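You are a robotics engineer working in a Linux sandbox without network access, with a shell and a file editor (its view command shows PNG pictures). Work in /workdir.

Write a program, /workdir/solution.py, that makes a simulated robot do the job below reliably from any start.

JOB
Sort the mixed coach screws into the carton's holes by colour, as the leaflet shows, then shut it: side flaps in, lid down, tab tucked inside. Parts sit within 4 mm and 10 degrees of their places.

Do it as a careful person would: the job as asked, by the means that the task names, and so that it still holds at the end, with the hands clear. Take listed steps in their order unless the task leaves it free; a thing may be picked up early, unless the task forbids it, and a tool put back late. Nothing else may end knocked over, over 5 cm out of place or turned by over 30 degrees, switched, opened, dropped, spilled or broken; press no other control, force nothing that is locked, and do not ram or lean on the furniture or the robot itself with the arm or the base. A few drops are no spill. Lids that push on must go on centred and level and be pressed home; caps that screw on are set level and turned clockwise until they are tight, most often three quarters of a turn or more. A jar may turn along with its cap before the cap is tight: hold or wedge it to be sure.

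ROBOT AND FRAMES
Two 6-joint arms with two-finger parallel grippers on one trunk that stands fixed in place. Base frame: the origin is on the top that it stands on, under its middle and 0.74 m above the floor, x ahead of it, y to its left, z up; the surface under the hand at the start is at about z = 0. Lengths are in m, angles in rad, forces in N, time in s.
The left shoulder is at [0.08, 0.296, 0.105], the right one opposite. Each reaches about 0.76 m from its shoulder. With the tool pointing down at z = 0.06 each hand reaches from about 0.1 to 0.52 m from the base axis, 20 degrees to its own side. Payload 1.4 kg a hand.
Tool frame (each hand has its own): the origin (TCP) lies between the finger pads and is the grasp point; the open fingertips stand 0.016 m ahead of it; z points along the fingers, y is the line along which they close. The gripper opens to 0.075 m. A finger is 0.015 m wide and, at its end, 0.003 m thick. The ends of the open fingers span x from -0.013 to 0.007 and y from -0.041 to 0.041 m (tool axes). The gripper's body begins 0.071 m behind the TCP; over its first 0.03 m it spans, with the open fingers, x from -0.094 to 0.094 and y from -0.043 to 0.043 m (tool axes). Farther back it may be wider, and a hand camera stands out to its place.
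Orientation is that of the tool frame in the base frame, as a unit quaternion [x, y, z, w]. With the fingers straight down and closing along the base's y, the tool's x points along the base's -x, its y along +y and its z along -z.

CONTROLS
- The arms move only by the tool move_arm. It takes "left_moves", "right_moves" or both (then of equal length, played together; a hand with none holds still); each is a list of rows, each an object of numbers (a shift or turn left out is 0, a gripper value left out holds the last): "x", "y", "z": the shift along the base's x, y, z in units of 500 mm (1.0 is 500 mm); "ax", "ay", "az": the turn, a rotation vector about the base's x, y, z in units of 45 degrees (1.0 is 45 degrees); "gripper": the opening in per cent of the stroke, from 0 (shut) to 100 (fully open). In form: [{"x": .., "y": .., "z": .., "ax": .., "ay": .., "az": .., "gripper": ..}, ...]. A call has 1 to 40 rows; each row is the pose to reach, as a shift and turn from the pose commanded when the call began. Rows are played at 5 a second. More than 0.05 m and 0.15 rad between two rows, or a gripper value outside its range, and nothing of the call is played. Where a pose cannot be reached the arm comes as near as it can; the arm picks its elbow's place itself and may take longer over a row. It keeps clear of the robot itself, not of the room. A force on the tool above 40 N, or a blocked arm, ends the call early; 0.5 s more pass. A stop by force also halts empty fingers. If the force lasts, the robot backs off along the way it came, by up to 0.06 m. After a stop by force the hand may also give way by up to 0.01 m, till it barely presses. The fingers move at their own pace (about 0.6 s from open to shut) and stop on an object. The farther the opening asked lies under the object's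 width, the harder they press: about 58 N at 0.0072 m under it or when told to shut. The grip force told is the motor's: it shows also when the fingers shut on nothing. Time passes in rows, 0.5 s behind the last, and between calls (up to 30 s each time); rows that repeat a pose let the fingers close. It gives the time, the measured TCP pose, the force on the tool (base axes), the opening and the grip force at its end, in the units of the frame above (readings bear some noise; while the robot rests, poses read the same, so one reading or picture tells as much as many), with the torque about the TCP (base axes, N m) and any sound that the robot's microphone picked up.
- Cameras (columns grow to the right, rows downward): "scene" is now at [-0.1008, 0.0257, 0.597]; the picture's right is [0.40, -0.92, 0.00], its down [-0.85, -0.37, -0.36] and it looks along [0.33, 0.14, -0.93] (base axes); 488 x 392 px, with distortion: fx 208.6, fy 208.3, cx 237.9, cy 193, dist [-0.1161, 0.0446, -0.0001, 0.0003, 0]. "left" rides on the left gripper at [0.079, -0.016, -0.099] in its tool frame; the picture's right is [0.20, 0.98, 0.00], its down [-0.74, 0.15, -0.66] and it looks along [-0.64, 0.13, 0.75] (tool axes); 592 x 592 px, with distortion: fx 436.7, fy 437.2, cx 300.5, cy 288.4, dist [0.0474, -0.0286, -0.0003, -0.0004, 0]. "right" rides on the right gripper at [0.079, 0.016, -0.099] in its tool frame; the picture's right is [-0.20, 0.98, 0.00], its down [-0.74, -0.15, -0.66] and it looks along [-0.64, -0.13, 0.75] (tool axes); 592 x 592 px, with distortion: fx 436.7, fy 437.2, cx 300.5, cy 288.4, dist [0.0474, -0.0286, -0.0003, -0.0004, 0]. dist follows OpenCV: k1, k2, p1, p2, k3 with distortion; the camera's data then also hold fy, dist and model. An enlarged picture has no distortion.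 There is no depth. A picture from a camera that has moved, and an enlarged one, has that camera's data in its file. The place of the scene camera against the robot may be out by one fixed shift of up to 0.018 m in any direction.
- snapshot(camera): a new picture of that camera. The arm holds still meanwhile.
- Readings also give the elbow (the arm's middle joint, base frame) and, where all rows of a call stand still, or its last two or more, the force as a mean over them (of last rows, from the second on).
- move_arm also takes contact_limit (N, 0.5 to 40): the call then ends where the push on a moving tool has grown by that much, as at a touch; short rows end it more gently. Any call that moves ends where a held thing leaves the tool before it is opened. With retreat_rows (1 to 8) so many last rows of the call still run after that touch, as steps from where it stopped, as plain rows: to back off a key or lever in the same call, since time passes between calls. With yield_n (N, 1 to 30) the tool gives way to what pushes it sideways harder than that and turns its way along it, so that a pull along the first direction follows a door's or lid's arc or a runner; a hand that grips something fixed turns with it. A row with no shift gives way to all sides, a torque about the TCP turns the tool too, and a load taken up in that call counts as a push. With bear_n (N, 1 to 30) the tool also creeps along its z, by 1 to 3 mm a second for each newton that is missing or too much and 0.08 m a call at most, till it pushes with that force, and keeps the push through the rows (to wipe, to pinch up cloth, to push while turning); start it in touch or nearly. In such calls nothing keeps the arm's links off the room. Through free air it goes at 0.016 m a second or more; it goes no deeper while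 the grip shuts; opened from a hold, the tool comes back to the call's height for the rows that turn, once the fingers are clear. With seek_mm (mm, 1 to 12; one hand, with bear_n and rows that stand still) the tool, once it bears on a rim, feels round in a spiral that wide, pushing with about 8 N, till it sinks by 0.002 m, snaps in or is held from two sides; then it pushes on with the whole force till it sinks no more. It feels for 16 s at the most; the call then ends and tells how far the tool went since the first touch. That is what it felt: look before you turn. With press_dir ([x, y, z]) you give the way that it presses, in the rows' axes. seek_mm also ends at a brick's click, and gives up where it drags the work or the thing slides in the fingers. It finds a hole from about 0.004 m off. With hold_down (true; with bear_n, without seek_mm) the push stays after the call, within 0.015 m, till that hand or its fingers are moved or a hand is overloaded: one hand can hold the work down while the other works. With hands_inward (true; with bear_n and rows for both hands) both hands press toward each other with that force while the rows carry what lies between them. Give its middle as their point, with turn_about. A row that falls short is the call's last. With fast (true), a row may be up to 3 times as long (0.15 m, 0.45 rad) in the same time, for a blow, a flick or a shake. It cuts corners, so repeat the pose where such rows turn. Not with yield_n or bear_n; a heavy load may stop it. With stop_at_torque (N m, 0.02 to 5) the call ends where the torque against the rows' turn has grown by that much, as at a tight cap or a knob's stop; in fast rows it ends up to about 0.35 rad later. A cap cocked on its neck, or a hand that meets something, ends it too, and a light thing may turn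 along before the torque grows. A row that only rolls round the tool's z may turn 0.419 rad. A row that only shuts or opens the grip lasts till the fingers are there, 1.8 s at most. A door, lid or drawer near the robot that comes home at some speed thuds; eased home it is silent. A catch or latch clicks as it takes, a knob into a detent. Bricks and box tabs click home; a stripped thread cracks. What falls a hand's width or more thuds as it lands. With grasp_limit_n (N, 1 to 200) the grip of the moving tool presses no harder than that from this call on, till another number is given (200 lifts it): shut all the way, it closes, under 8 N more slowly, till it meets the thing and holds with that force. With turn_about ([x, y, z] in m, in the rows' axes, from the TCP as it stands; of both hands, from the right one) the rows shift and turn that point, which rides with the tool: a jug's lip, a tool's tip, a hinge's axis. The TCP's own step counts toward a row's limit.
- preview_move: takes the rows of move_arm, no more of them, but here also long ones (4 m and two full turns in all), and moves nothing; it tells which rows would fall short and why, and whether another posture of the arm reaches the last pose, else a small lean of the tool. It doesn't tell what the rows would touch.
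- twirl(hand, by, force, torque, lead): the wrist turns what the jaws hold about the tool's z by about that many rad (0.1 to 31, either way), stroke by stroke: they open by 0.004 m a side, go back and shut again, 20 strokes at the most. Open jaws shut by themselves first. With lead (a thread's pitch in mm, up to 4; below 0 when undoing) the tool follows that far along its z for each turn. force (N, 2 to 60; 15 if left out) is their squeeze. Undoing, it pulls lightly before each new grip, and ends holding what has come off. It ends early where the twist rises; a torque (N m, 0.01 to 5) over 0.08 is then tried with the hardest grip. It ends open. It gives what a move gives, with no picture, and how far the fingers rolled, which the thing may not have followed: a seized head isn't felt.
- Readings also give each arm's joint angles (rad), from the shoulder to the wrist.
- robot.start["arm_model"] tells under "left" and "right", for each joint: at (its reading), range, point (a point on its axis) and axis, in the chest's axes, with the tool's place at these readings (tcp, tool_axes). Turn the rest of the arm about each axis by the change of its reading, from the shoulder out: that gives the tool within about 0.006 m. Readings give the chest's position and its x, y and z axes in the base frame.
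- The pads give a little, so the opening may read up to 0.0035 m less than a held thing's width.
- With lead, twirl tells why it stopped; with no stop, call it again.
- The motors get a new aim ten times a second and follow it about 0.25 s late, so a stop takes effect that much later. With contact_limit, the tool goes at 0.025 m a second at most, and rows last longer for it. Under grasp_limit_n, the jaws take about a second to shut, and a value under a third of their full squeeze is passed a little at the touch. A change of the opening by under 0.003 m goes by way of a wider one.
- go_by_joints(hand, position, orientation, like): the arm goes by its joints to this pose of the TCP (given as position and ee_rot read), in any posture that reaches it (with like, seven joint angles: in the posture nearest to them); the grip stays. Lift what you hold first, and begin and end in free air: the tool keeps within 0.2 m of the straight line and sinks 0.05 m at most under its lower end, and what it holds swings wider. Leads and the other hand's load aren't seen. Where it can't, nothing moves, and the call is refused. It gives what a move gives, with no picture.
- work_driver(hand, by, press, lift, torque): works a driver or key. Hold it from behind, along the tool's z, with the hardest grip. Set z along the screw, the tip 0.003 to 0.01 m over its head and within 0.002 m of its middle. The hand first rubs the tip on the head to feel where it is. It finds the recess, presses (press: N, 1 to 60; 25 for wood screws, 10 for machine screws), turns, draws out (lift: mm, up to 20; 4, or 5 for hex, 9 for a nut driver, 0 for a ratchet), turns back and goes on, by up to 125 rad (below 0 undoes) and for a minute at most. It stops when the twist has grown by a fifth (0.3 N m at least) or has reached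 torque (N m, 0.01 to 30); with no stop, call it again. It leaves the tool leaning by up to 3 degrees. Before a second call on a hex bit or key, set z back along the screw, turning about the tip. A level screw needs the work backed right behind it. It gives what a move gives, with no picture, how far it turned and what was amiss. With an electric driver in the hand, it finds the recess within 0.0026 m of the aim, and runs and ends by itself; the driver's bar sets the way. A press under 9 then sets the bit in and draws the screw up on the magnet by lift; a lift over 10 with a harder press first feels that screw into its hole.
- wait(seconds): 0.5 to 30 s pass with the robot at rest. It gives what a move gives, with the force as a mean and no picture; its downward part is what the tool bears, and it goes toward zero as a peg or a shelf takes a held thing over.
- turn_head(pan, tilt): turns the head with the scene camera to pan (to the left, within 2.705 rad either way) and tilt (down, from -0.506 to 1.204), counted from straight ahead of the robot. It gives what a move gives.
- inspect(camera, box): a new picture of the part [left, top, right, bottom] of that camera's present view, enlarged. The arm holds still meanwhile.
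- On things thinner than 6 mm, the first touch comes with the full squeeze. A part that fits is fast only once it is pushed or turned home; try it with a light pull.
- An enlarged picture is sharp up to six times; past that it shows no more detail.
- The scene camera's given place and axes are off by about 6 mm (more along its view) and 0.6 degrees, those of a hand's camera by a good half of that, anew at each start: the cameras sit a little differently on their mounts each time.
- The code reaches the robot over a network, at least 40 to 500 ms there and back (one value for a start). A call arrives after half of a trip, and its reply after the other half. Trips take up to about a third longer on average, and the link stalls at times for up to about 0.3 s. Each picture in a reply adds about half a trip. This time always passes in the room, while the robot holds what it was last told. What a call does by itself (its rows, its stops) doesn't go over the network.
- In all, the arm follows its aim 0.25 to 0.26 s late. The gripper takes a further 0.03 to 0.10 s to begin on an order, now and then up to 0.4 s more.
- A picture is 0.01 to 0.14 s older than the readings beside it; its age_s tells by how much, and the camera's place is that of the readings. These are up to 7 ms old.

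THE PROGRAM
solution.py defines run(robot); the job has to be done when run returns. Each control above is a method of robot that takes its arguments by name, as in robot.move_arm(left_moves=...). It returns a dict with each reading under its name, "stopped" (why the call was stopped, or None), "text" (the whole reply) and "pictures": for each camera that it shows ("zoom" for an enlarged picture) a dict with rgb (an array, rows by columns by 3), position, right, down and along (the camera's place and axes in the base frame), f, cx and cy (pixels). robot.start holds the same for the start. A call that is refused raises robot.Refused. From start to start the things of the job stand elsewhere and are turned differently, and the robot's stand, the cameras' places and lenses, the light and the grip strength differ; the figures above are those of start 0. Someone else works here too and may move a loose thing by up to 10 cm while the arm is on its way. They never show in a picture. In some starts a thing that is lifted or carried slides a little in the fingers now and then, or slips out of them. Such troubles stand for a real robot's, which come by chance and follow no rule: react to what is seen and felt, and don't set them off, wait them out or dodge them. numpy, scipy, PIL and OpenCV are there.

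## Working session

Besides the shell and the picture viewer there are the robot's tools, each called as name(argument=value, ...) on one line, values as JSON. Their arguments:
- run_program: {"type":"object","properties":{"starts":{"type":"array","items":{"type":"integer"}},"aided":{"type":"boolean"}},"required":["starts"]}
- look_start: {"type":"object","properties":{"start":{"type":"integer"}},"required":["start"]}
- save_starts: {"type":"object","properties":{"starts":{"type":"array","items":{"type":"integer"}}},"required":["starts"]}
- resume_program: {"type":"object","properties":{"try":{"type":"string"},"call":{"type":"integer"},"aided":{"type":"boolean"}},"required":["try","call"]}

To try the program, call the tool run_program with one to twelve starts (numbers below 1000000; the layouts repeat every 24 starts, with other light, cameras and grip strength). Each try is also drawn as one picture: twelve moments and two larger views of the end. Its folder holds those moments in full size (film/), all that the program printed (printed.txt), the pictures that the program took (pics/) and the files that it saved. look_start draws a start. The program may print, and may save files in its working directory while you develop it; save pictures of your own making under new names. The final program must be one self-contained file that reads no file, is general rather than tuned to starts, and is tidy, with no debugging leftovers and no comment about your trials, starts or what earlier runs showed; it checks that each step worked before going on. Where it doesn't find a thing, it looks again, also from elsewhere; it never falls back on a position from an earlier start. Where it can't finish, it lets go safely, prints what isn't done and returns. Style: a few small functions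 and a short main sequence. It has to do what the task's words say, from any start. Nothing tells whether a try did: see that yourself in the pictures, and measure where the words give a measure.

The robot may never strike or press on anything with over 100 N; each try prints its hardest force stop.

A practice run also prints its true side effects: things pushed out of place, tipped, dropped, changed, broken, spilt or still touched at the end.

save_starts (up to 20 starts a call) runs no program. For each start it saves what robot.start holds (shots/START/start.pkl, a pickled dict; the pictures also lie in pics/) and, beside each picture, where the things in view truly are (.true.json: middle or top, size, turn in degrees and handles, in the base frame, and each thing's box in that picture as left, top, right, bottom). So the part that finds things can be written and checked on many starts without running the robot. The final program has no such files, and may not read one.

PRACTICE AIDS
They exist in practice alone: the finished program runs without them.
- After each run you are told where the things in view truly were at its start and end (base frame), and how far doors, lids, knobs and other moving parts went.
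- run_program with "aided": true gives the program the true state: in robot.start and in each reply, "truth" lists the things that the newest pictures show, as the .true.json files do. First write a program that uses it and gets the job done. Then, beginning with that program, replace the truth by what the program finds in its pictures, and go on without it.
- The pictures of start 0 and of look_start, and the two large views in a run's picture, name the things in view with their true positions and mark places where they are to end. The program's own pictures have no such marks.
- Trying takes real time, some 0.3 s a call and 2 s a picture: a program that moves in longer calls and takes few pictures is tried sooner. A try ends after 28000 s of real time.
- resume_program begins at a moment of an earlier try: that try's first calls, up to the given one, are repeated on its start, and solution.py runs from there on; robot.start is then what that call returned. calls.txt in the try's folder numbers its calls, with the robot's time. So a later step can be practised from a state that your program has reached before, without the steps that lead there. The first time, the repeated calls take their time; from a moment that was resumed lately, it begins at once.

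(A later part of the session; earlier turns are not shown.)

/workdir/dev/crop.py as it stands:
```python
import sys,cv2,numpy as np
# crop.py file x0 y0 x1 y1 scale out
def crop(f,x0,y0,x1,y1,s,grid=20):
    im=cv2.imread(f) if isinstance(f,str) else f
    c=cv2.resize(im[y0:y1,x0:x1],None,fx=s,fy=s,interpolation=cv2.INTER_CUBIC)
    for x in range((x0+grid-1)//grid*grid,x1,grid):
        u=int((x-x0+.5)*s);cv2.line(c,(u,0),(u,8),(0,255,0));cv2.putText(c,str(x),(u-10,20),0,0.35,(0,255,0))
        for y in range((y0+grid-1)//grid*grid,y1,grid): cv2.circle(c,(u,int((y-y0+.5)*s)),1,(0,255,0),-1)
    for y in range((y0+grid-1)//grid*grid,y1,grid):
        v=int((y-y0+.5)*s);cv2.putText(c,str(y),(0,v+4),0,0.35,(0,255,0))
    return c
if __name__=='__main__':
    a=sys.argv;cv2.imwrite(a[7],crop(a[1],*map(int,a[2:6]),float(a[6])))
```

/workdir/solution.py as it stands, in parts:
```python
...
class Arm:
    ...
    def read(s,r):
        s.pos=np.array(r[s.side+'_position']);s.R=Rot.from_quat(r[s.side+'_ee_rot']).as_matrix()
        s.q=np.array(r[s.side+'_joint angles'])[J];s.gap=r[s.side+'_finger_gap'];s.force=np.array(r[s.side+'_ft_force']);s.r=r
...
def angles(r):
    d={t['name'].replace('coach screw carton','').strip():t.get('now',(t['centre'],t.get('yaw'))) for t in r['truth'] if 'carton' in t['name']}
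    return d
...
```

View /workdir/dev/v.png

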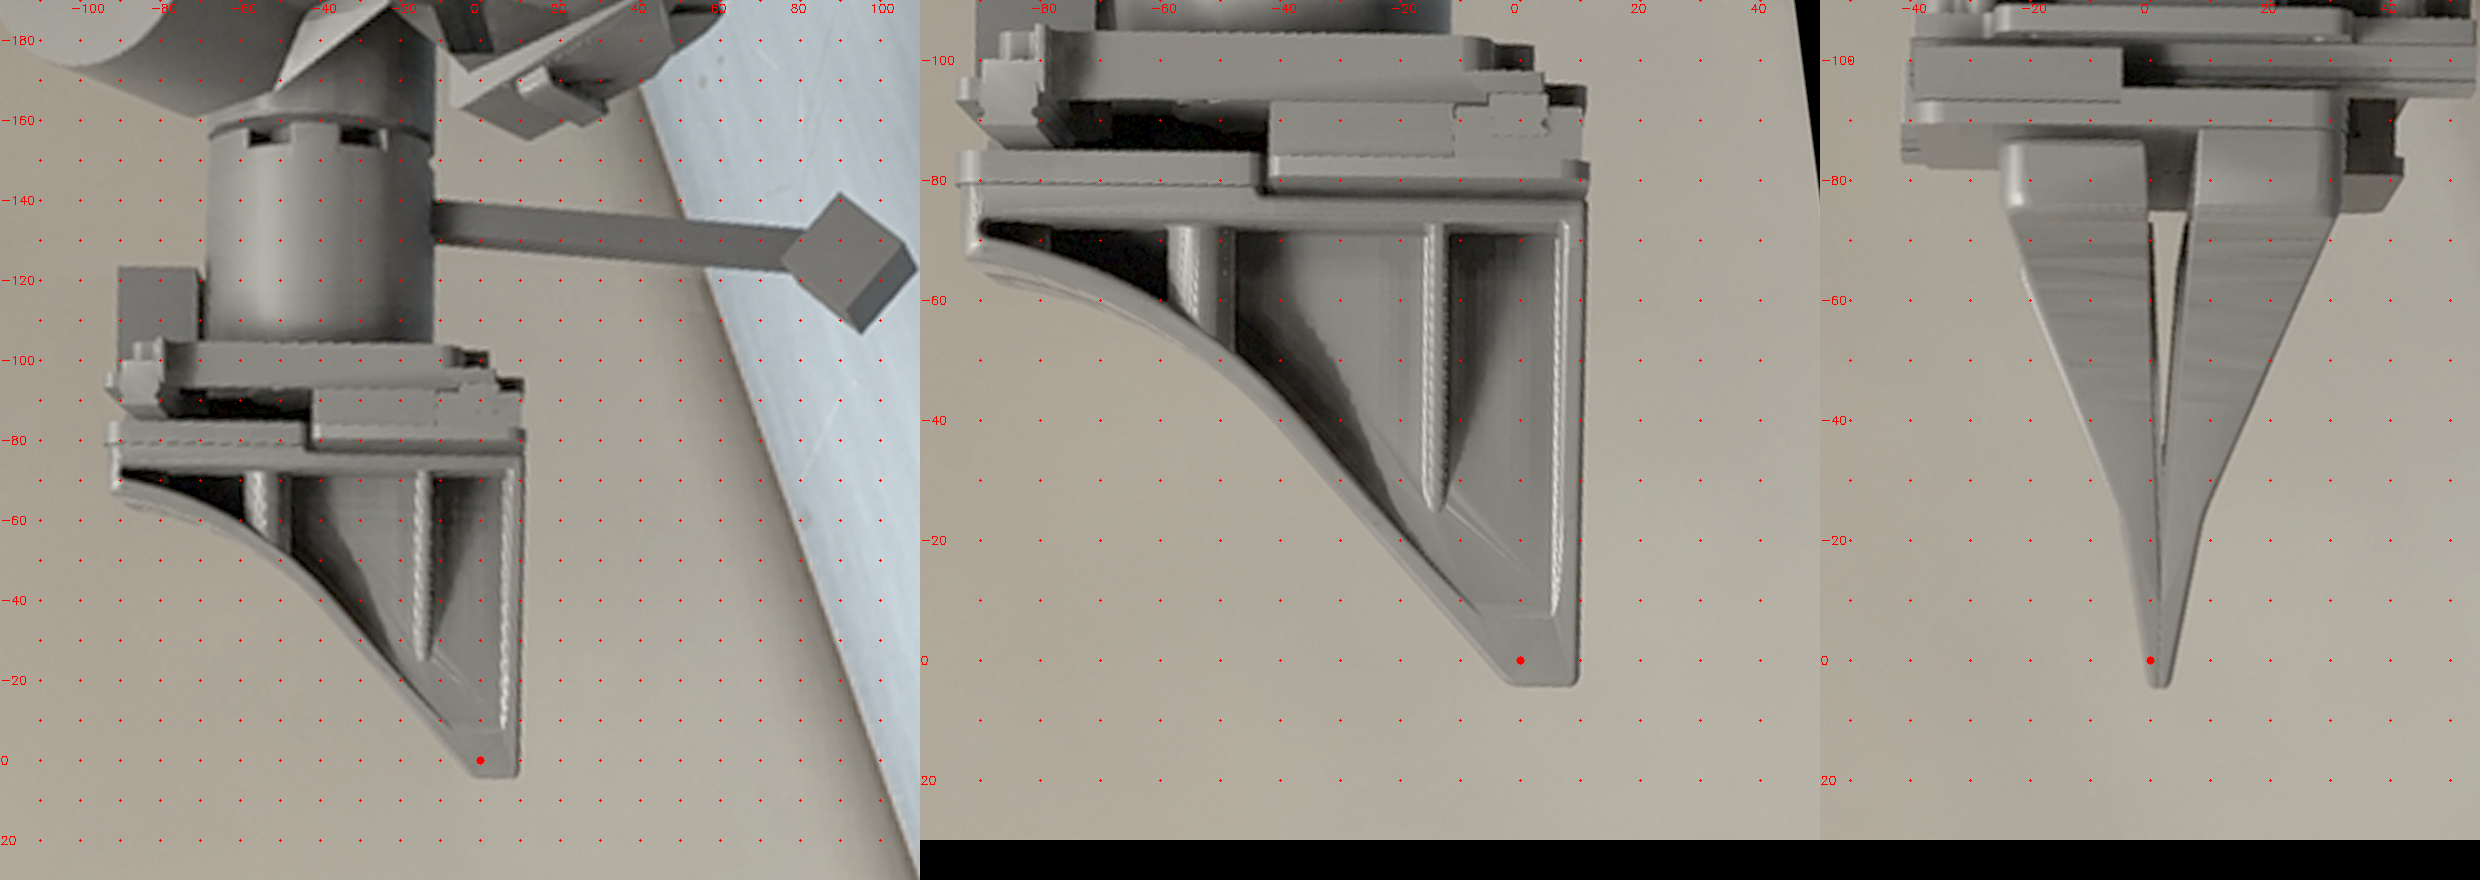

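```bash
cd /workdir
cat > dev/m6.py <<'E'
import pickle,numpy as np,cv2
from scipy.spatial.transform import Rotation as Rot
from scipy import ndimage as ni
np.set_printoptions(precision=2,suppress=True,linewidth=150)
acc={};ims=[]
for s in range(28):
    st=pickle.load(open(f'shots/{s}/start.pkl','rb'))
    for side in('left','right'):
        c=st['pictures'][side];Rt=Rot.from_quat(st[side+'_ee_rot']).as_matrix()
        R=Rt.T@np.array([c['right'],c['down'],c['along']]).T;o=Rt.T@(c['position']-st[side+'_position'])
        acc.setdefault(side+'o',[]).append(o*1000);acc.setdefault(side+'R',[]).append(R)
        tips=[]
        for sg in(-1,1):
            q=(np.array([.005,sg*.0385,.014])-o)@R;u=q[:2]/q[2]*c['f']+[c['cx'],c['cy']]
            x0,y0=int(u[0])-45,int(u[1])-40
            w=c['rgb'][y0:y0+90,x0:x0+90].max(2).astype('f');w=cv2.resize(w,None,fx=4,fy=4,interpolation=cv2.INTER_CUBIC)
            th=(np.percentile(w,3)+np.median(w))/2
            lab,n=ni.label(w<th);k=np.bincount(lab[-1],minlength=n+1)[1:].argmax()+1
            Y,X=np.nonzero(lab==k);m=Y<Y.min()+8
            t=(np.array([X[m].mean(),Y.min()-.5])+.5)/4-.5+[x0,y0];tips.append(t)
            if s<8:
                im=cv2.resize(c['rgb'][y0:y0+90,x0:x0+90,::-1],None,fx=2,fy=2);cv2.circle(im,tuple(((t-[x0,y0])*2).astype(int)),2,(0,0,255));ims.append(im)
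        K=np.array([[c['f'],0,c['cx']],[0,c['fy'],c['cy']],[0,0,1]])
        n=cv2.undistortPoints(np.array(tips)[:,None],K,np.array(c['dist']))[:,0];d=np.c_[n,[1,1]]@R.T
        A=np.c_[-d[0],d[1]];l=np.linalg.lstsq(A,[0,st[side+'_finger_gap']+.002,0],rcond=None)[0]
        acc.setdefault(side,[]).append(np.r_[(o+(d[0]*l[0]+d[1]*l[1])/2)*1000,(A@l)*1000,c['f'],c['cx']])
for side in('left','right'):
    a=np.array(acc[side]);print(side,np.median(a,0),a.mean(0),a.std(0));print(a[:,:6].T.round(1))
    print(np.mean(acc[side+'o'],0),np.std(acc[side+'o'],0));print(np.mean(acc[side+'R'],0).round(4).tolist())
cv2.imwrite('dev/v.png',np.vstack([np.hstack(ims[k*8:k*8+8]) for k in range(4)]))
E
python3 dev/m6.py
```

```text
left [  7.3   -0.57  12.14   0.09  76.9    0.06 436.7  300.5 ] [  6.06  -1.32  15.04  -0.27  76.88  -0.14 436.7  300.5 ] [ 7.7   3.42 12.09  2.97  0.44  1.76  0.    0.  ]
[[  2.8  12.7   6.    7.7   3.   12.2   7.8  -7.4   4.6   9.6  -6.4   0.3   8.8  17.3  -3.7   4.7  11.8   8.3  15.3  15.2   8.4   5.2   6.5  18.3
    9.2   6.9 -17.4   2. ]
 [  2.   -3.7   0.6   1.8  -0.9  -7.6   1.    6.3   1.8  -3.5  -5.4  -2.4  -4.2  -5.2  -8.7   1.8  -1.7   1.7  -4.3   1.2  -2.3   0.8   0.7  -6.8
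   -0.2   1.2  -0.   -1.3]
 [ 13.3  10.7  13.3   8.1  13.8  -1.6   9.3  39.   16.3   9.5  37.   12.5  14.1  -3.7  38.7  15.2   7.8  14.9   7.4  11.3  10.8  11.4  10.2   8.1
   11.9  12.4  53.2  16.4]
 [  0.2   0.1  -0.4   0.2  -0.2   0.    0.1  -5.8   0.4  -0.2  -0.5  -0.1   0.4   1.3  10.1  -0.1   0.3   0.1  -7.6  -7.2   0.   -0.5  -0.3   0.3
   -0.2   0.4   0.9   0.6]
 [ 77.2  77.2  76.8  76.9  76.8  77.2  76.9  76.5  77.3  77.1  77.   76.9  76.8  77.2  75.3  76.9  77.3  76.9  76.   76.   77.2  76.8  77.3  77.
   77.2  77.2  76.9  76.9]
 [  0.1   0.1  -0.2   0.1  -0.1   0.    0.1  -3.5   0.3  -0.1  -0.3  -0.1   0.3   0.9   6.1  -0.    0.2   0.1  -4.4  -4.1   0.   -0.3  -0.2   0.2
   -0.1   0.2   0.6   0.4]]
[ 78.98 -16.14 -99.41] [0.79 0.83 0.36]
[[0.2028, -0.7386, -0.6429], [0.9792, 0.1528, 0.1334], [-0.0002, -0.6566, 0.7542]]
right [  7.19   1.55  12.85   0.04  77.     0.03 436.7  300.5 ] [  7.13   1.58  13.1    0.06  77.01   0.03 436.7  300.5 ] [3.51 2.58 2.83 0.33 0.14 0.21 0.   0.  ]
[[ 2.4  7.8  1.7 13.5  9.1  8.8  6.3  5.6  8.8 10.5  6.2 10.   8.7  7.5  4.4  5.9  5.2  8.7 10.1 13.1 11.1  1.8  3.7 -0.5  5.8 12.5  4.   6.9]
 [-0.1  2.9  3.8  4.8  1.2 -0.7 -0.8  5.6  1.1  0.4  3.4  3.4  6.8  1.6 -0.2  2.   0.6  3.6 -1.5 -2.3  1.7  4.2  4.7  3.   0.2  1.5 -2.1 -4.6]
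 [14.8 14.4 14.6  8.9  9.4 15.  15.8 12.8 14.5 10.1  9.3 11.  11.7 11.4 16.9 11.  10.4 10.2 11.1 14.  15.5 15.3 17.1 18.3 12.8  9.  18.6 12.9]
 [-0.  -0.3 -0.4  0.6  0.1  0.2 -0.2  0.6 -0.2  0.6  0.1 -0.2  0.3 -0.1 -0.3  0.   0.4 -0.2  0.3  0.1  0.3 -0.4 -0.6 -0.1  0.3 -0.   0.2  0.6]
 [77.3 77.  77.1 77.  76.9 76.8 77.  76.9 77.  77.  77.2 77.1 76.9 77.3 76.9 77.1 77.2 77.1 76.9 76.7 77.1 77.  77.1 76.8 77.1 77.  76.9 77. ]
 [-0.  -0.2 -0.3  0.3  0.1  0.1 -0.1  0.4 -0.1  0.4  0.  -0.1  0.2 -0.  -0.2  0.   0.3 -0.1  0.2  0.1  0.2 -0.3 -0.4 -0.1  0.2 -0.   0.1  0.4]]
[ 78.85  16.53 -99.57] [0.58 0.45 0.23]
[[-0.2032, -0.7383, -0.6431], [0.9791, -0.1529, -0.1338], [0.0005, -0.6569, 0.754]]
```

View /workdir/dev/v.png

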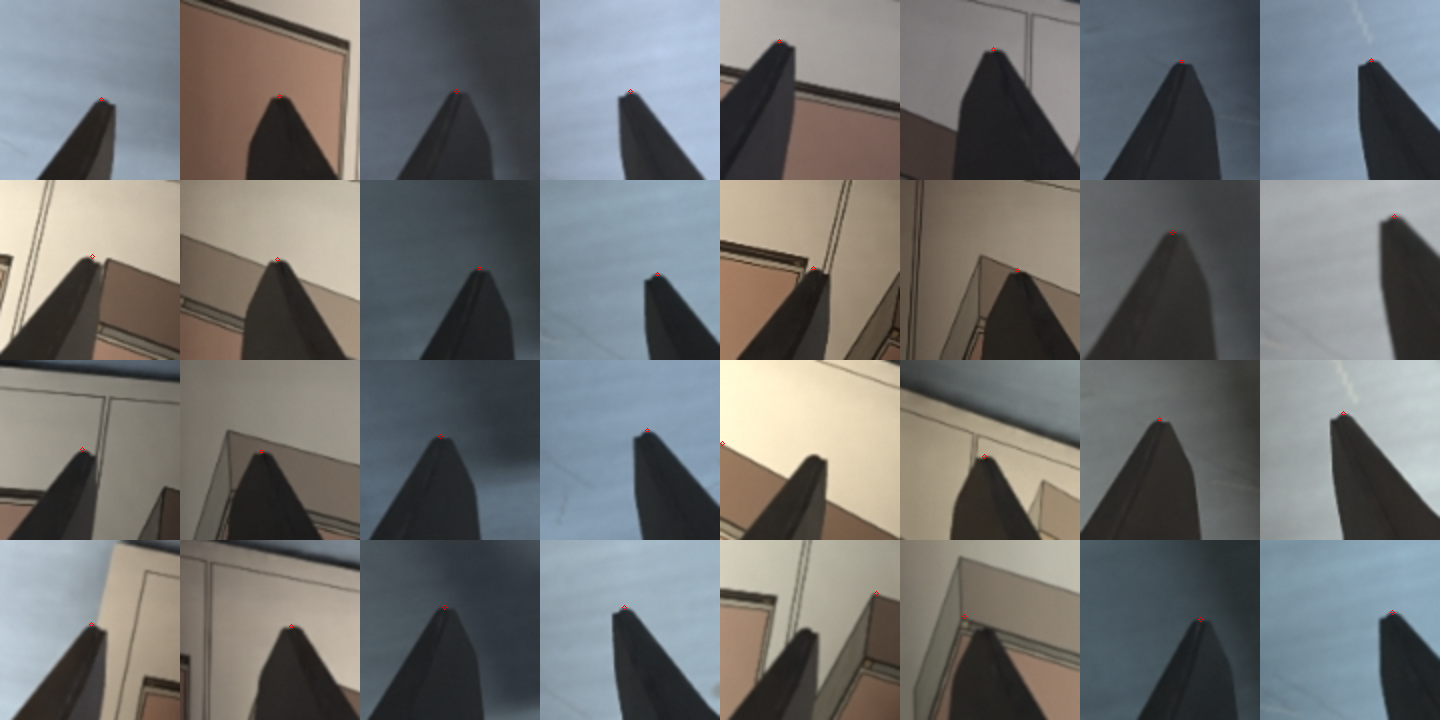

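```bash
cd /workdir; cat > dev/m7.py <<'E'
import pickle,numpy as np,cv2
from scipy.spatial.transform import Rotation as Rot
from scipy import ndimage as ni
np.set_printoptions(precision=2,suppress=True,linewidth=150)
log=pickle.load(open('runs/006_start11/log.pkl','rb'))
for e in log[3::2]:
    c=e[1];print(e[0],e[3].T@(c['position']-e[2])*1000,(e[3].T@c['along']).round(3).tolist())
log=pickle.load(open('runs/008_start11/log.pkl','rb'));st=pickle.load(open('shots/11/start.pkl','rb'))
items=[(st['pictures']['right'],Rot.from_quat(st['right_ee_rot']).as_matrix(),st['right_position'],st['right_finger_gap'])]+[(e[2],e[4],e[3],e[6]) for e in log[:2]]
for c,Rt,p,gap in items:
        R=Rt.T@np.array([c['right'],c['down'],c['along']]).T;o=Rt.T@(c['position']-p);tips=[]
        for sg in(-1,1):
            q=(np.array([.009,sg*(gap/2+.002)+.002,.012])-o)@R;u=q[:2]/q[2]*c['f']+[c['cx'],c['cy']]
            x0,y0=int(u[0])-25,int(u[1])-18
            w=c['rgb'][y0:y0+50,x0:x0+50].max(2).astype('f');w=cv2.resize(w,None,fx=4,fy=4,interpolation=cv2.INTER_CUBIC)
            th=(np.percentile(w,3)+np.median(w))/2
            lab,n=ni.label(w<th);k=np.bincount(lab[-1],minlength=n+1)[1:].argmax()+1
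            Y,X=np.nonzero(lab==k);m=Y<Y.min()+8
            t=(np.array([X[m].mean(),Y.min()-.5])+.5)/4-.5+[x0,y0];tips.append(t)
        K=np.array([[c['f'],0,c['cx']],[0,c['fy'],c['cy']],[0,0,1]])
        n=cv2.undistortPoints(np.array(tips)[:,None],K,np.array(c['dist']))[:,0];d=np.c_[n,[1,1]]@R.T
        for b in(.002,.003,.004):
            A=np.c_[-d[0],d[1]];l=np.linalg.lstsq(A,[0,gap+b,0],rcond=None)[0]
            print(gap,b,(o+(d[0]*l[0]+d[1]*l[1])/2)*1000)
E
python3 dev/m7.py; python3 dev/crop.py runs/008_start11/pics/014_zoom.png 170 140 420 592 2 dev/v.png; cat runs/008_start11/pics/014_zoom.json
```

```text
right [ 78.78  15.69 -99.73] [-0.642, -0.133, 0.755]
right [ 78.68  15.49 -99.45] [-0.642, -0.13, 0.755]
right [ 78.69  16.03 -99.79] [-0.641, -0.135, 0.755]
right [ 78.39  16.39 -99.53] [-0.641, -0.135, 0.755]
left [ 79.46 -15.24 -99.15] [-0.644, 0.132, 0.753]
left [ 79.26 -15.76 -99.28] [-0.645, 0.131, 0.753]
left [ 79.48 -15.54 -99.53] [-0.644, 0.133, 0.754]
0.0751 0.002 [10.07  3.45 11.03]
0.0751 0.003 [ 9.18  3.28 12.47]
0.0751 0.004 [ 8.29  3.11 13.9 ]
0.0262 0.002 [12.76  3.57  8.96]
0.0262 0.003 [10.42  3.14 12.78]
0.0262 0.004 [ 8.07  2.71 16.61]
0.0262 0.002 [13.21  3.39  8.77]
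0.0262 0.003 [10.87  2.96 12.59]
0.0262 0.004 [ 8.53  2.52 16.41]
{"position": [0.179, -0.2803, 0.1783], "right": [-0.8785, 0.4715, 0.0772], "down": [0.2982, 0.4148, 0.8597], "along": [0.3733, 0.7783, -0.5049], "f": 1618.6, "cx": 297.6, "cy": 694.3, "age_s": 0.049}
```

View /workdir/dev/v.png

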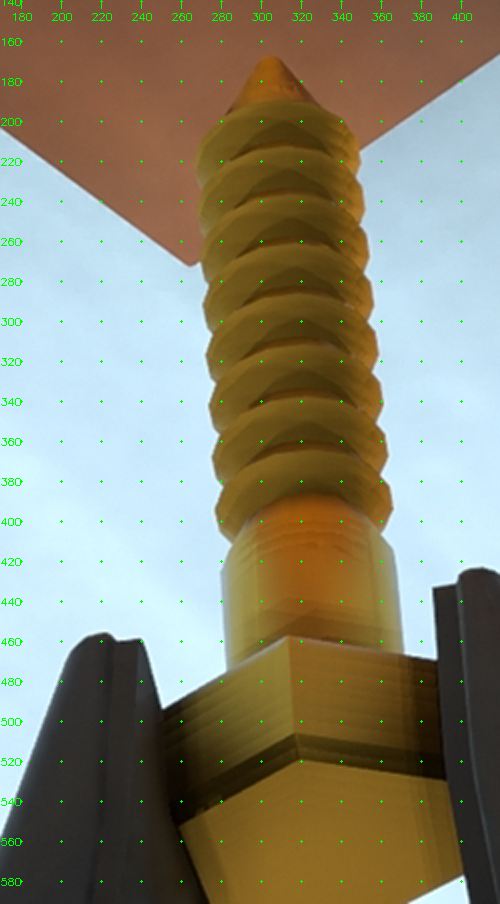

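```bash
cd /workdir
mkdir -p src; cat > src/a_base.py <<'E'
"""Sort coach screws into their carton by colour and shut the carton.

The scene camera finds the things and checks each step; the hand cameras guide the fingers.
Every picture of a known thing also refines the errors of the arms' readings and the cameras.
Lengths are in metres; the angles in the tables below and in attitude() are in degrees.
"""
import cv2
import numpy as np
from scipy import ndimage
from scipy.spatial.transform import Rotation

MM = 0.001
DEG = np.pi / 180

# The carton's frame: x along the front to the right, y towards the lid, z up from the table.
HOLES = {colour: [np.array([x, y, 28.5]) * MM for x in columns for y in (20, -20)]
         for colour, columns in (("yellow", (-51, -17)), ("black", (17,)), ("zinc", (51,)))}
HOLE_RADIUS = 4.5 * MM
INSERT_Z = 28.5 * MM
LABELS = ((-68.4, -0.6, -1), (1.0, 33.0, -1), (35.0, 68.2, 1))  # mm from, to; bluer than card?
FLAP_LENGTH, LID_LENGTH, TAB_LENGTH = 34.5 * MM, 87.5 * MM, 15 * MM
OPEN = {"left": 132, "right": 138, "lid": 128, "tab": 36}

# The blocks, and the screws, whose frame lies in the middle of the head with z down the shank.
BLOCK_HALF, BLOCK_Z = 55 * MM, 28 * MM
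SOCKETS = [np.array([x, y, 28]) * MM for x in (-25, 25) for y in (-25, 25)]
HEAD_FLATS, HEAD_HALF, TIP = 13 * MM, 2.8 * MM, 43.2 * MM
HEAD_IN_BLOCK, HEAD_IN_CARTON = 49.2 * MM, 47 * MM

# The hand, in the tool frame.
STROKE = 75 * MM
FINGER_END = 16 * MM
GRIP_POINT = np.array([-3, 0, 3]) * MM


class Trouble(Exception):
    """A step did not work."""


# ---------------------------------------------------------------- geometry

def frame(position=(0, 0, 0), turn=(0, 0, 0)):
    """A 4 x 4 pose from a position and a rotation vector or matrix."""
    pose = np.eye(4)
    turn = np.asarray(turn, float)
    pose[:3, :3] = turn if turn.ndim == 2 else cv2.Rodrigues(turn)[0]
    pose[:3, 3] = position
    return pose


def inverse(pose):
    return frame(-pose[:3, :3].T @ pose[:3, 3], pose[:3, :3].T)


def apply(pose, points):
    return np.asarray(points) @ pose[:3, :3].T + pose[:3, 3]


def on_table(x, y, yaw):
    return frame((x, y, 0), (0, 0, yaw))


def yaw_of(pose):
    return np.arctan2(pose[1, 0], pose[0, 0])


def raised(pose, height):
    return frame((0, 0, height)) @ pose


def difference(start, end):
    """Shift and rotation vector, in the outer frame's axes, that lead from one pose to another."""
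    turn = Rotation.from_matrix(end[:3, :3] @ start[:3, :3].T).as_rotvec()
    return np.r_[end[:3, 3] - start[:3, 3], turn]


def moved(pose, step):
    return frame(pose[:3, 3] + step[:3], frame(turn=step[3:])[:3, :3] @ pose[:3, :3])


def attitude(heading, lean=0, roll=0):
    """The tool pointing down, its camera looking along `heading`, its fingers leant that way."""
    turn = Rotation.from_euler("ZYX", [heading, -lean, roll], degrees=True).as_matrix()
    return turn @ np.diag([-1.0, 1, -1])


def tool_at(point, turn, tool_point):
    """The tool pose with this rotation that brings a point of the tool to a place."""
    return frame(point - turn @ tool_point, turn)


def box(pose, low, high):
    """A box between two corners (mm) of a frame, as its inverse pose and half sizes."""
    low, high = np.array(low) * MM, np.array(high) * MM
    return inverse(pose @ frame((low + high) / 2)), (high - low) / 2


def clearance(balls, boxes):
    """The least distance between balls (x, y, z, radius) and boxes."""
    poses, halves = map(np.array, zip(*boxes))
    local = balls[:, :3] @ poses[:, :3, :3].transpose(0, 2, 1) + poses[:, None, :3, 3]
    outside = np.abs(local) - halves[:, None]
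    distance = np.linalg.norm(np.maximum(outside, 0), axis=2) + np.minimum(outside.max(2), 0)
    return (distance - balls[:, 3]).min()


def hidden(eye, points, boxes):
    """Which of the points a box hides from the eye."""
    result = np.zeros(len(points), bool)
    for pose, half in boxes:
        start = apply(pose, eye)
        ray = apply(pose, points) - start + 1e-9
        near, far = (-half - start) / ray, (half - start) / ray
        enter, leave = np.minimum(near, far).max(1), np.maximum(near, far).min(1)
        result |= (enter < leave) & (enter < 0.995) & (leave > 0)
    return result


# ---------------------------------------------------------------- shapes

def hinge(part, angles):
    """The frame of a flap, the lid or the tab in the carton's: x along the fold, y along the card."""
    if part == "tab":
        return hinge("lid", angles) @ frame((0, LID_LENGTH, 0), ((angles["tab"] - 90) * DEG, 0, 0))
    place, yaw = {"left": ((-75, 0, 57), -90), "right": ((75, 0, 57), 90),
                  "lid": ((0, 45, 58), 180)}[part]
    return frame(np.array(place) * MM, (0, 0, yaw * DEG)) @ frame(turn=(angles[part] * DEG, 0, 0))


def wall_boxes(carton):
    return [box(carton, (-75, -45, 0), (75, -44, 56)), box(carton, (-75, 44, 0), (75, 45, 56)),
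            box(carton, (-75, -45, 0), (-74, 45, 56)), box(carton, (74, -45, 0), (75, 45, 56))]


def card_box(carton, part, angles):
    half, length = {"lid": (75, LID_LENGTH), "tab": (72, TAB_LENGTH)}.get(part, (39, FLAP_LENGTH))
    return box(carton @ hinge(part, angles), (-half, 0, -0.5), (half, length / MM, 0.5))


def screw_boxes(screw):
    return [box(screw, (-7.5, -6.5, -2.8), (7.5, 6.5, 2.8)), box(screw, (-4, -4, 0), (4, 4, 43))]


def leaflet_box(leaflet):
    return box(leaflet @ frame(turn=(63 * DEG, 0, 0)), (-210, 0, -40), (210, 297, 0))


def hand_balls(gap, side):
    """Balls that fill the fingers, the gripper's body and the camera, in the tool frame."""
    balls = []
    for back in (2.5, 7, 13, 20, 28, 37, 47, 58, 70):
        thick = np.interp(back, (0, 28, 80), (2.5, 7, 28))
        edge = np.interp(back, (0, 22, 55, 61, 71), (-5.5, -24, -54, -64, -95))
        radius = max(thick / 2, 2.5)
        for x in np.linspace(edge + radius, 6 - radius, int((6 - edge) / (1.7 * radius)) + 1):
            balls += [(x, way * (gap / MM + thick) / 2, 16 - back, radius) for way in (-1, 1)]
    wide = max(gap / MM / 2 + 14, 34)
    balls += [(x, y, -80, 17) for x in np.linspace(-81, -7, 4) for y in np.linspace(-wide, wide, 4)]
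    balls += [(-44, 0, z, 32) for z in (-110, -145, -180)]
    out = 1 if side == "right" else -1
    balls += [(x, out * (x + 44) / 7.3, -116, 9) for x in (0, 20, 40, 60)] + [(88, out * 18, -111, 20)]
    return np.array(balls) * MM


SCREW_BALLS = np.array([(0, 0, 0, 7.5)] + [(0, 0, z, 4) for z in (10, 17, 24, 31, 39)]) * MM


def placed(pose, balls):
    return np.c_[apply(pose, balls[:, :3]), balls[:, 3]]

E
cat > src/b_kin.py <<'E'

# ---------------------------------------------------------------- arms

class Chain:
    """The kinematics of one arm."""

    JOINTS = [0, 1, 3, 4, 5, 6]

    def __init__(self, start, side):
        model, chest = start["arm_model"][side], np.array(start["chest position"])
        self.zero = np.array(model["at"])[self.JOINTS]
        self.low, self.high = np.array(model["range"])[self.JOINTS].T
        self.points = np.array(model["point"])[self.JOINTS] + chest
        axes = np.array(model["axis"])[self.JOINTS]
        self.axes = axes / np.linalg.norm(axes, axis=1, keepdims=True)
        turn = Rotation.from_matrix(np.array(model["tool_axes"]).T).as_matrix()
        self.tool = frame(np.array(model["tcp"]) + chest, turn)

    def links(self, joints):
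        """The tool's pose, and each joint's point and axis."""
        pose, points, axes = np.eye(4), [], []
        for point, axis, angle in zip(self.points, self.axes, joints - self.zero):
            points.append(apply(pose, point))
            axes.append(pose[:3, :3] @ axis)
            turn = cv2.Rodrigues(axis * angle)[0]
            pose = pose @ frame(point - turn @ point, turn)
        return pose @ self.tool, np.array(points), np.array(axes)

    def pose(self, joints):
        return self.links(joints)[0]

    def solve(self, goal, joints=None):
        """Joint angles for a tool pose, regardless of the joints' ranges; None if there are none."""
        if joints is None:
            wrist = apply(goal, (-0.044, 0, -0.17)) - self.points[0]
            joints = np.array([np.arctan2(wrist[1], wrist[0]) * self.axes[0, 2], 0.1, 1.8, 1, 1.57, 0])
        weight = np.array([1, 1, 1, 0.2, 0.2, 0.2])
        for _ in range(25):
            pose, points, axes = self.links(joints)
            error = difference(pose, goal) * weight
            if np.abs(error).max() < 2e-5:
                return joints
            jacobian = np.c_[np.cross(axes, pose[:3, 3] - points), axes] * weight
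            step = np.linalg.solve(jacobian @ jacobian.T + 1e-5 * np.eye(6), jacobian @ error)
            joints = joints + step * min(1, 0.6 / np.abs(step).max())
        return None

    def margin(self, joints):
        """How far (rad) the joints are from their ends and the elbow from being stretched."""
        if joints is None:
            return -1
        return min((joints - self.low).min(), (self.high - joints).min(), (joints[2] - 0.5) / 2)

    def balls(self, joints):
        """Balls that fill the upper arm, the forearm and the wrist."""
        _, points, axes = self.links(joints)
        line = np.vstack([np.linspace(points[1], points[2], 5)[1:], np.linspace(points[2], points[3], 6),
                          points[4], points[4] + 0.03 * axes[4] * self.axes[0, 2] * -1])
        return np.c_[line, np.full(len(line), 0.04)]

E
cat > dev/t_park.py <<'E'
exec(open('src/a_base.py').read());exec(open('src/b_kin.py').read())
import pickle
st=pickle.load(open('shots/1/start.pkl','rb'))
ch=Chain(st,'left');eye=np.array([-0.085,0.02,0.605])
print(ch.balls(ch.zero)[-3:],ch.pose(ch.zero)[:3,3]); c2=Chain(st,'right');print(c2.balls(c2.zero)[-3:])
X,Y=np.meshgrid(np.linspace(.11,.3,8),np.linspace(.18,.5,12));P=np.c_[X.ravel(),Y.ravel(),0*X.ravel()+.04]
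C=np.array([[x,y,.05] for x in np.linspace(.08,.28,5) for y in np.linspace(-.05,.25,6)])
def occl(q,P):
    T,pts,_=ch.links(q)
    B=np.vstack([ch.balls(q),placed(T,hand_balls(.03,'left')),[[.06,.3,.04,.04],[.07,.3,.1,.045]],np.c_[np.linspace(pts[1],pts[2],12),[.035]*12]])
    d=P-eye;L=np.linalg.norm(d,axis=1);d/=L[:,None];v=B[:,:3]-eye;t=d@v.T
    return (((v**2).sum(1)-t**2<B[:,3]**2)).any(1).mean(),B
res=[]
for q1 in np.arange(-2.4,2.9,.3):
  for q2 in np.arange(-1.4,1.1,.3):
    for q3 in np.arange(.6,3,.4):
      for q4 in(0,.7,1.4):
        q=np.array([q1,q2,q3,q4,1.57,0]);f,B=occl(q,P);T=ch.pose(q)
        if T[2,3]<.14 or B[:,0].max()>.33 or B[:,1].min()<.12:continue
        res.append((round(f+occl(q,C)[0],2),q.round(1).tolist(),T[:3,3].round(2).tolist(),B[:,0].min().round(2)))
res.sort()
for r in res[:6]:print(r)
print()
for r in [r for r in res if abs(r[1][0])<1.3][:8]:print(r)
print()
for r in [r for r in res if r[3]>-.15][:8]:print(r)
E
python3 dev/t_park.py
```

```text
[[0.3535     0.2977     0.3654     0.04      ]
 [0.392      0.2974     0.2908     0.04      ]
 [0.42199606 0.29716601 0.29037401 0.04      ]] [0.3061 0.297  0.1258]
[[ 0.4492     -0.2973      0.359       0.04      ]
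 [ 0.4865     -0.2971      0.2838      0.04      ]
 [ 0.51648669 -0.29689601  0.28293004  0.04      ]]
(np.float64(0.06), [-2.4, 0.7, 0.6, 0.0, 1.6, 0.0], [-0.42, 0.74, 0.45], np.float64(-0.44))
(np.float64(0.06), [-2.4, 0.7, 0.6, 0.7, 1.6, 0.0], [-0.39, 0.71, 0.29], np.float64(-0.41))
(np.float64(0.06), [-2.4, 0.7, 0.6, 1.4, 1.6, 0.0], [-0.29, 0.62, 0.19], np.float64(-0.34))
(np.float64(0.06), [-2.4, 0.7, 1.0, 0.0, 1.6, 0.0], [-0.44, 0.75, 0.26], np.float64(-0.46))
(np.float64(0.06), [-2.4, 1.0, 0.6, 0.0, 1.6, 0.0], [-0.48, 0.79, 0.25], np.float64(-0.5))
(np.float64(0.06), [-2.1, 1.0, 0.6, 0.0, 1.6, 0.0], [-0.31, 0.93, 0.25], np.float64(-0.33))

(np.float64(0.06), [-0.6, -1.4, 1.4, 0.7, 1.6, 0.0], [-0.03, 0.24, 0.55], np.float64(-0.19))
(np.float64(0.06), [-0.6, -1.4, 1.8, 0.0, 1.6, 0.0], [0.01, 0.26, 0.6], np.float64(-0.14))
(np.float64(0.06), [-0.6, -1.1, 1.0, 0.7, 1.6, 0.0], [-0.05, 0.23, 0.64], np.float64(-0.2))
(np.float64(0.06), [-0.6, -1.1, 1.0, 1.4, 1.6, 0.0], [0.01, 0.27, 0.48], np.float64(-0.19))
(np.float64(0.06), [-0.6, -1.1, 1.4, 0.0, 1.6, 0.0], [-0.01, 0.25, 0.69], np.float64(-0.14))
(np.float64(0.06), [-0.6, -1.1, 1.4, 0.7, 1.6, 0.0], [0.08, 0.31, 0.57], np.float64(-0.12))
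(np.float64(0.06), [-0.6, -1.1, 1.8, 0.0, 1.6, 0.0], [0.13, 0.35, 0.61], np.float64(-0.12))
(np.float64(0.06), [-0.6, -1.1, 1.8, 0.7, 1.6, 0.0], [0.18, 0.38, 0.45], np.float64(-0.12))

(np.float64(0.06), [-0.6, -1.4, 1.8, 0.0, 1.6, 0.0], [0.01, 0.26, 0.6], np.float64(-0.14))
(np.float64(0.06), [-0.6, -1.1, 1.4, 0.0, 1.6, 0.0], [-0.01, 0.25, 0.69], np.float64(-0.14))
(np.float64(0.06), [-0.6, -1.1, 1.4, 0.7, 1.6, 0.0], [0.08, 0.31, 0.57], np.float64(-0.12))
(np.float64(0.06), [-0.6, -1.1, 1.8, 0.0, 1.6, 0.0], [0.13, 0.35, 0.61], np.float64(-0.12))
(np.float64(0.06), [-0.6, -1.1, 1.8, 0.7, 1.6, 0.0], [0.18, 0.38, 0.45], np.float64(-0.12))
(np.float64(0.06), [-0.6, -0.8, 1.0, 0.0, 1.6, 0.0], [-0.01, 0.25, 0.77], np.float64(-0.13))
(np.float64(0.06), [-0.6, -0.8, 1.0, 0.7, 1.6, 0.0], [0.09, 0.32, 0.66], np.float64(-0.09))
(np.float64(0.06), [-0.6, -0.8, 1.0, 1.4, 1.6, 0.0], [0.11, 0.33, 0.49], np.float64(-0.09))
```

```bash
cd /workdir; ls; ls dev src runs
```

```text
dev
pics
runs
shots
solution.py
src
start0
dev:
cal.pkl
cal2.pkl
crop.py
e1.py
e2.py
e3.py
e4.py
kin.py
lib0.py
m0.png
m1.png
m1.py
m2.py
m3.py
m4.py
m5.py
m6.py
m7.py
mont.py
t_park.py
tab.py
v.png

runs:
002_start1
004_start15
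005_start15
006_start11
007_start11
008_start11
009_start11

src:
a_base.py
b_kin.py
```

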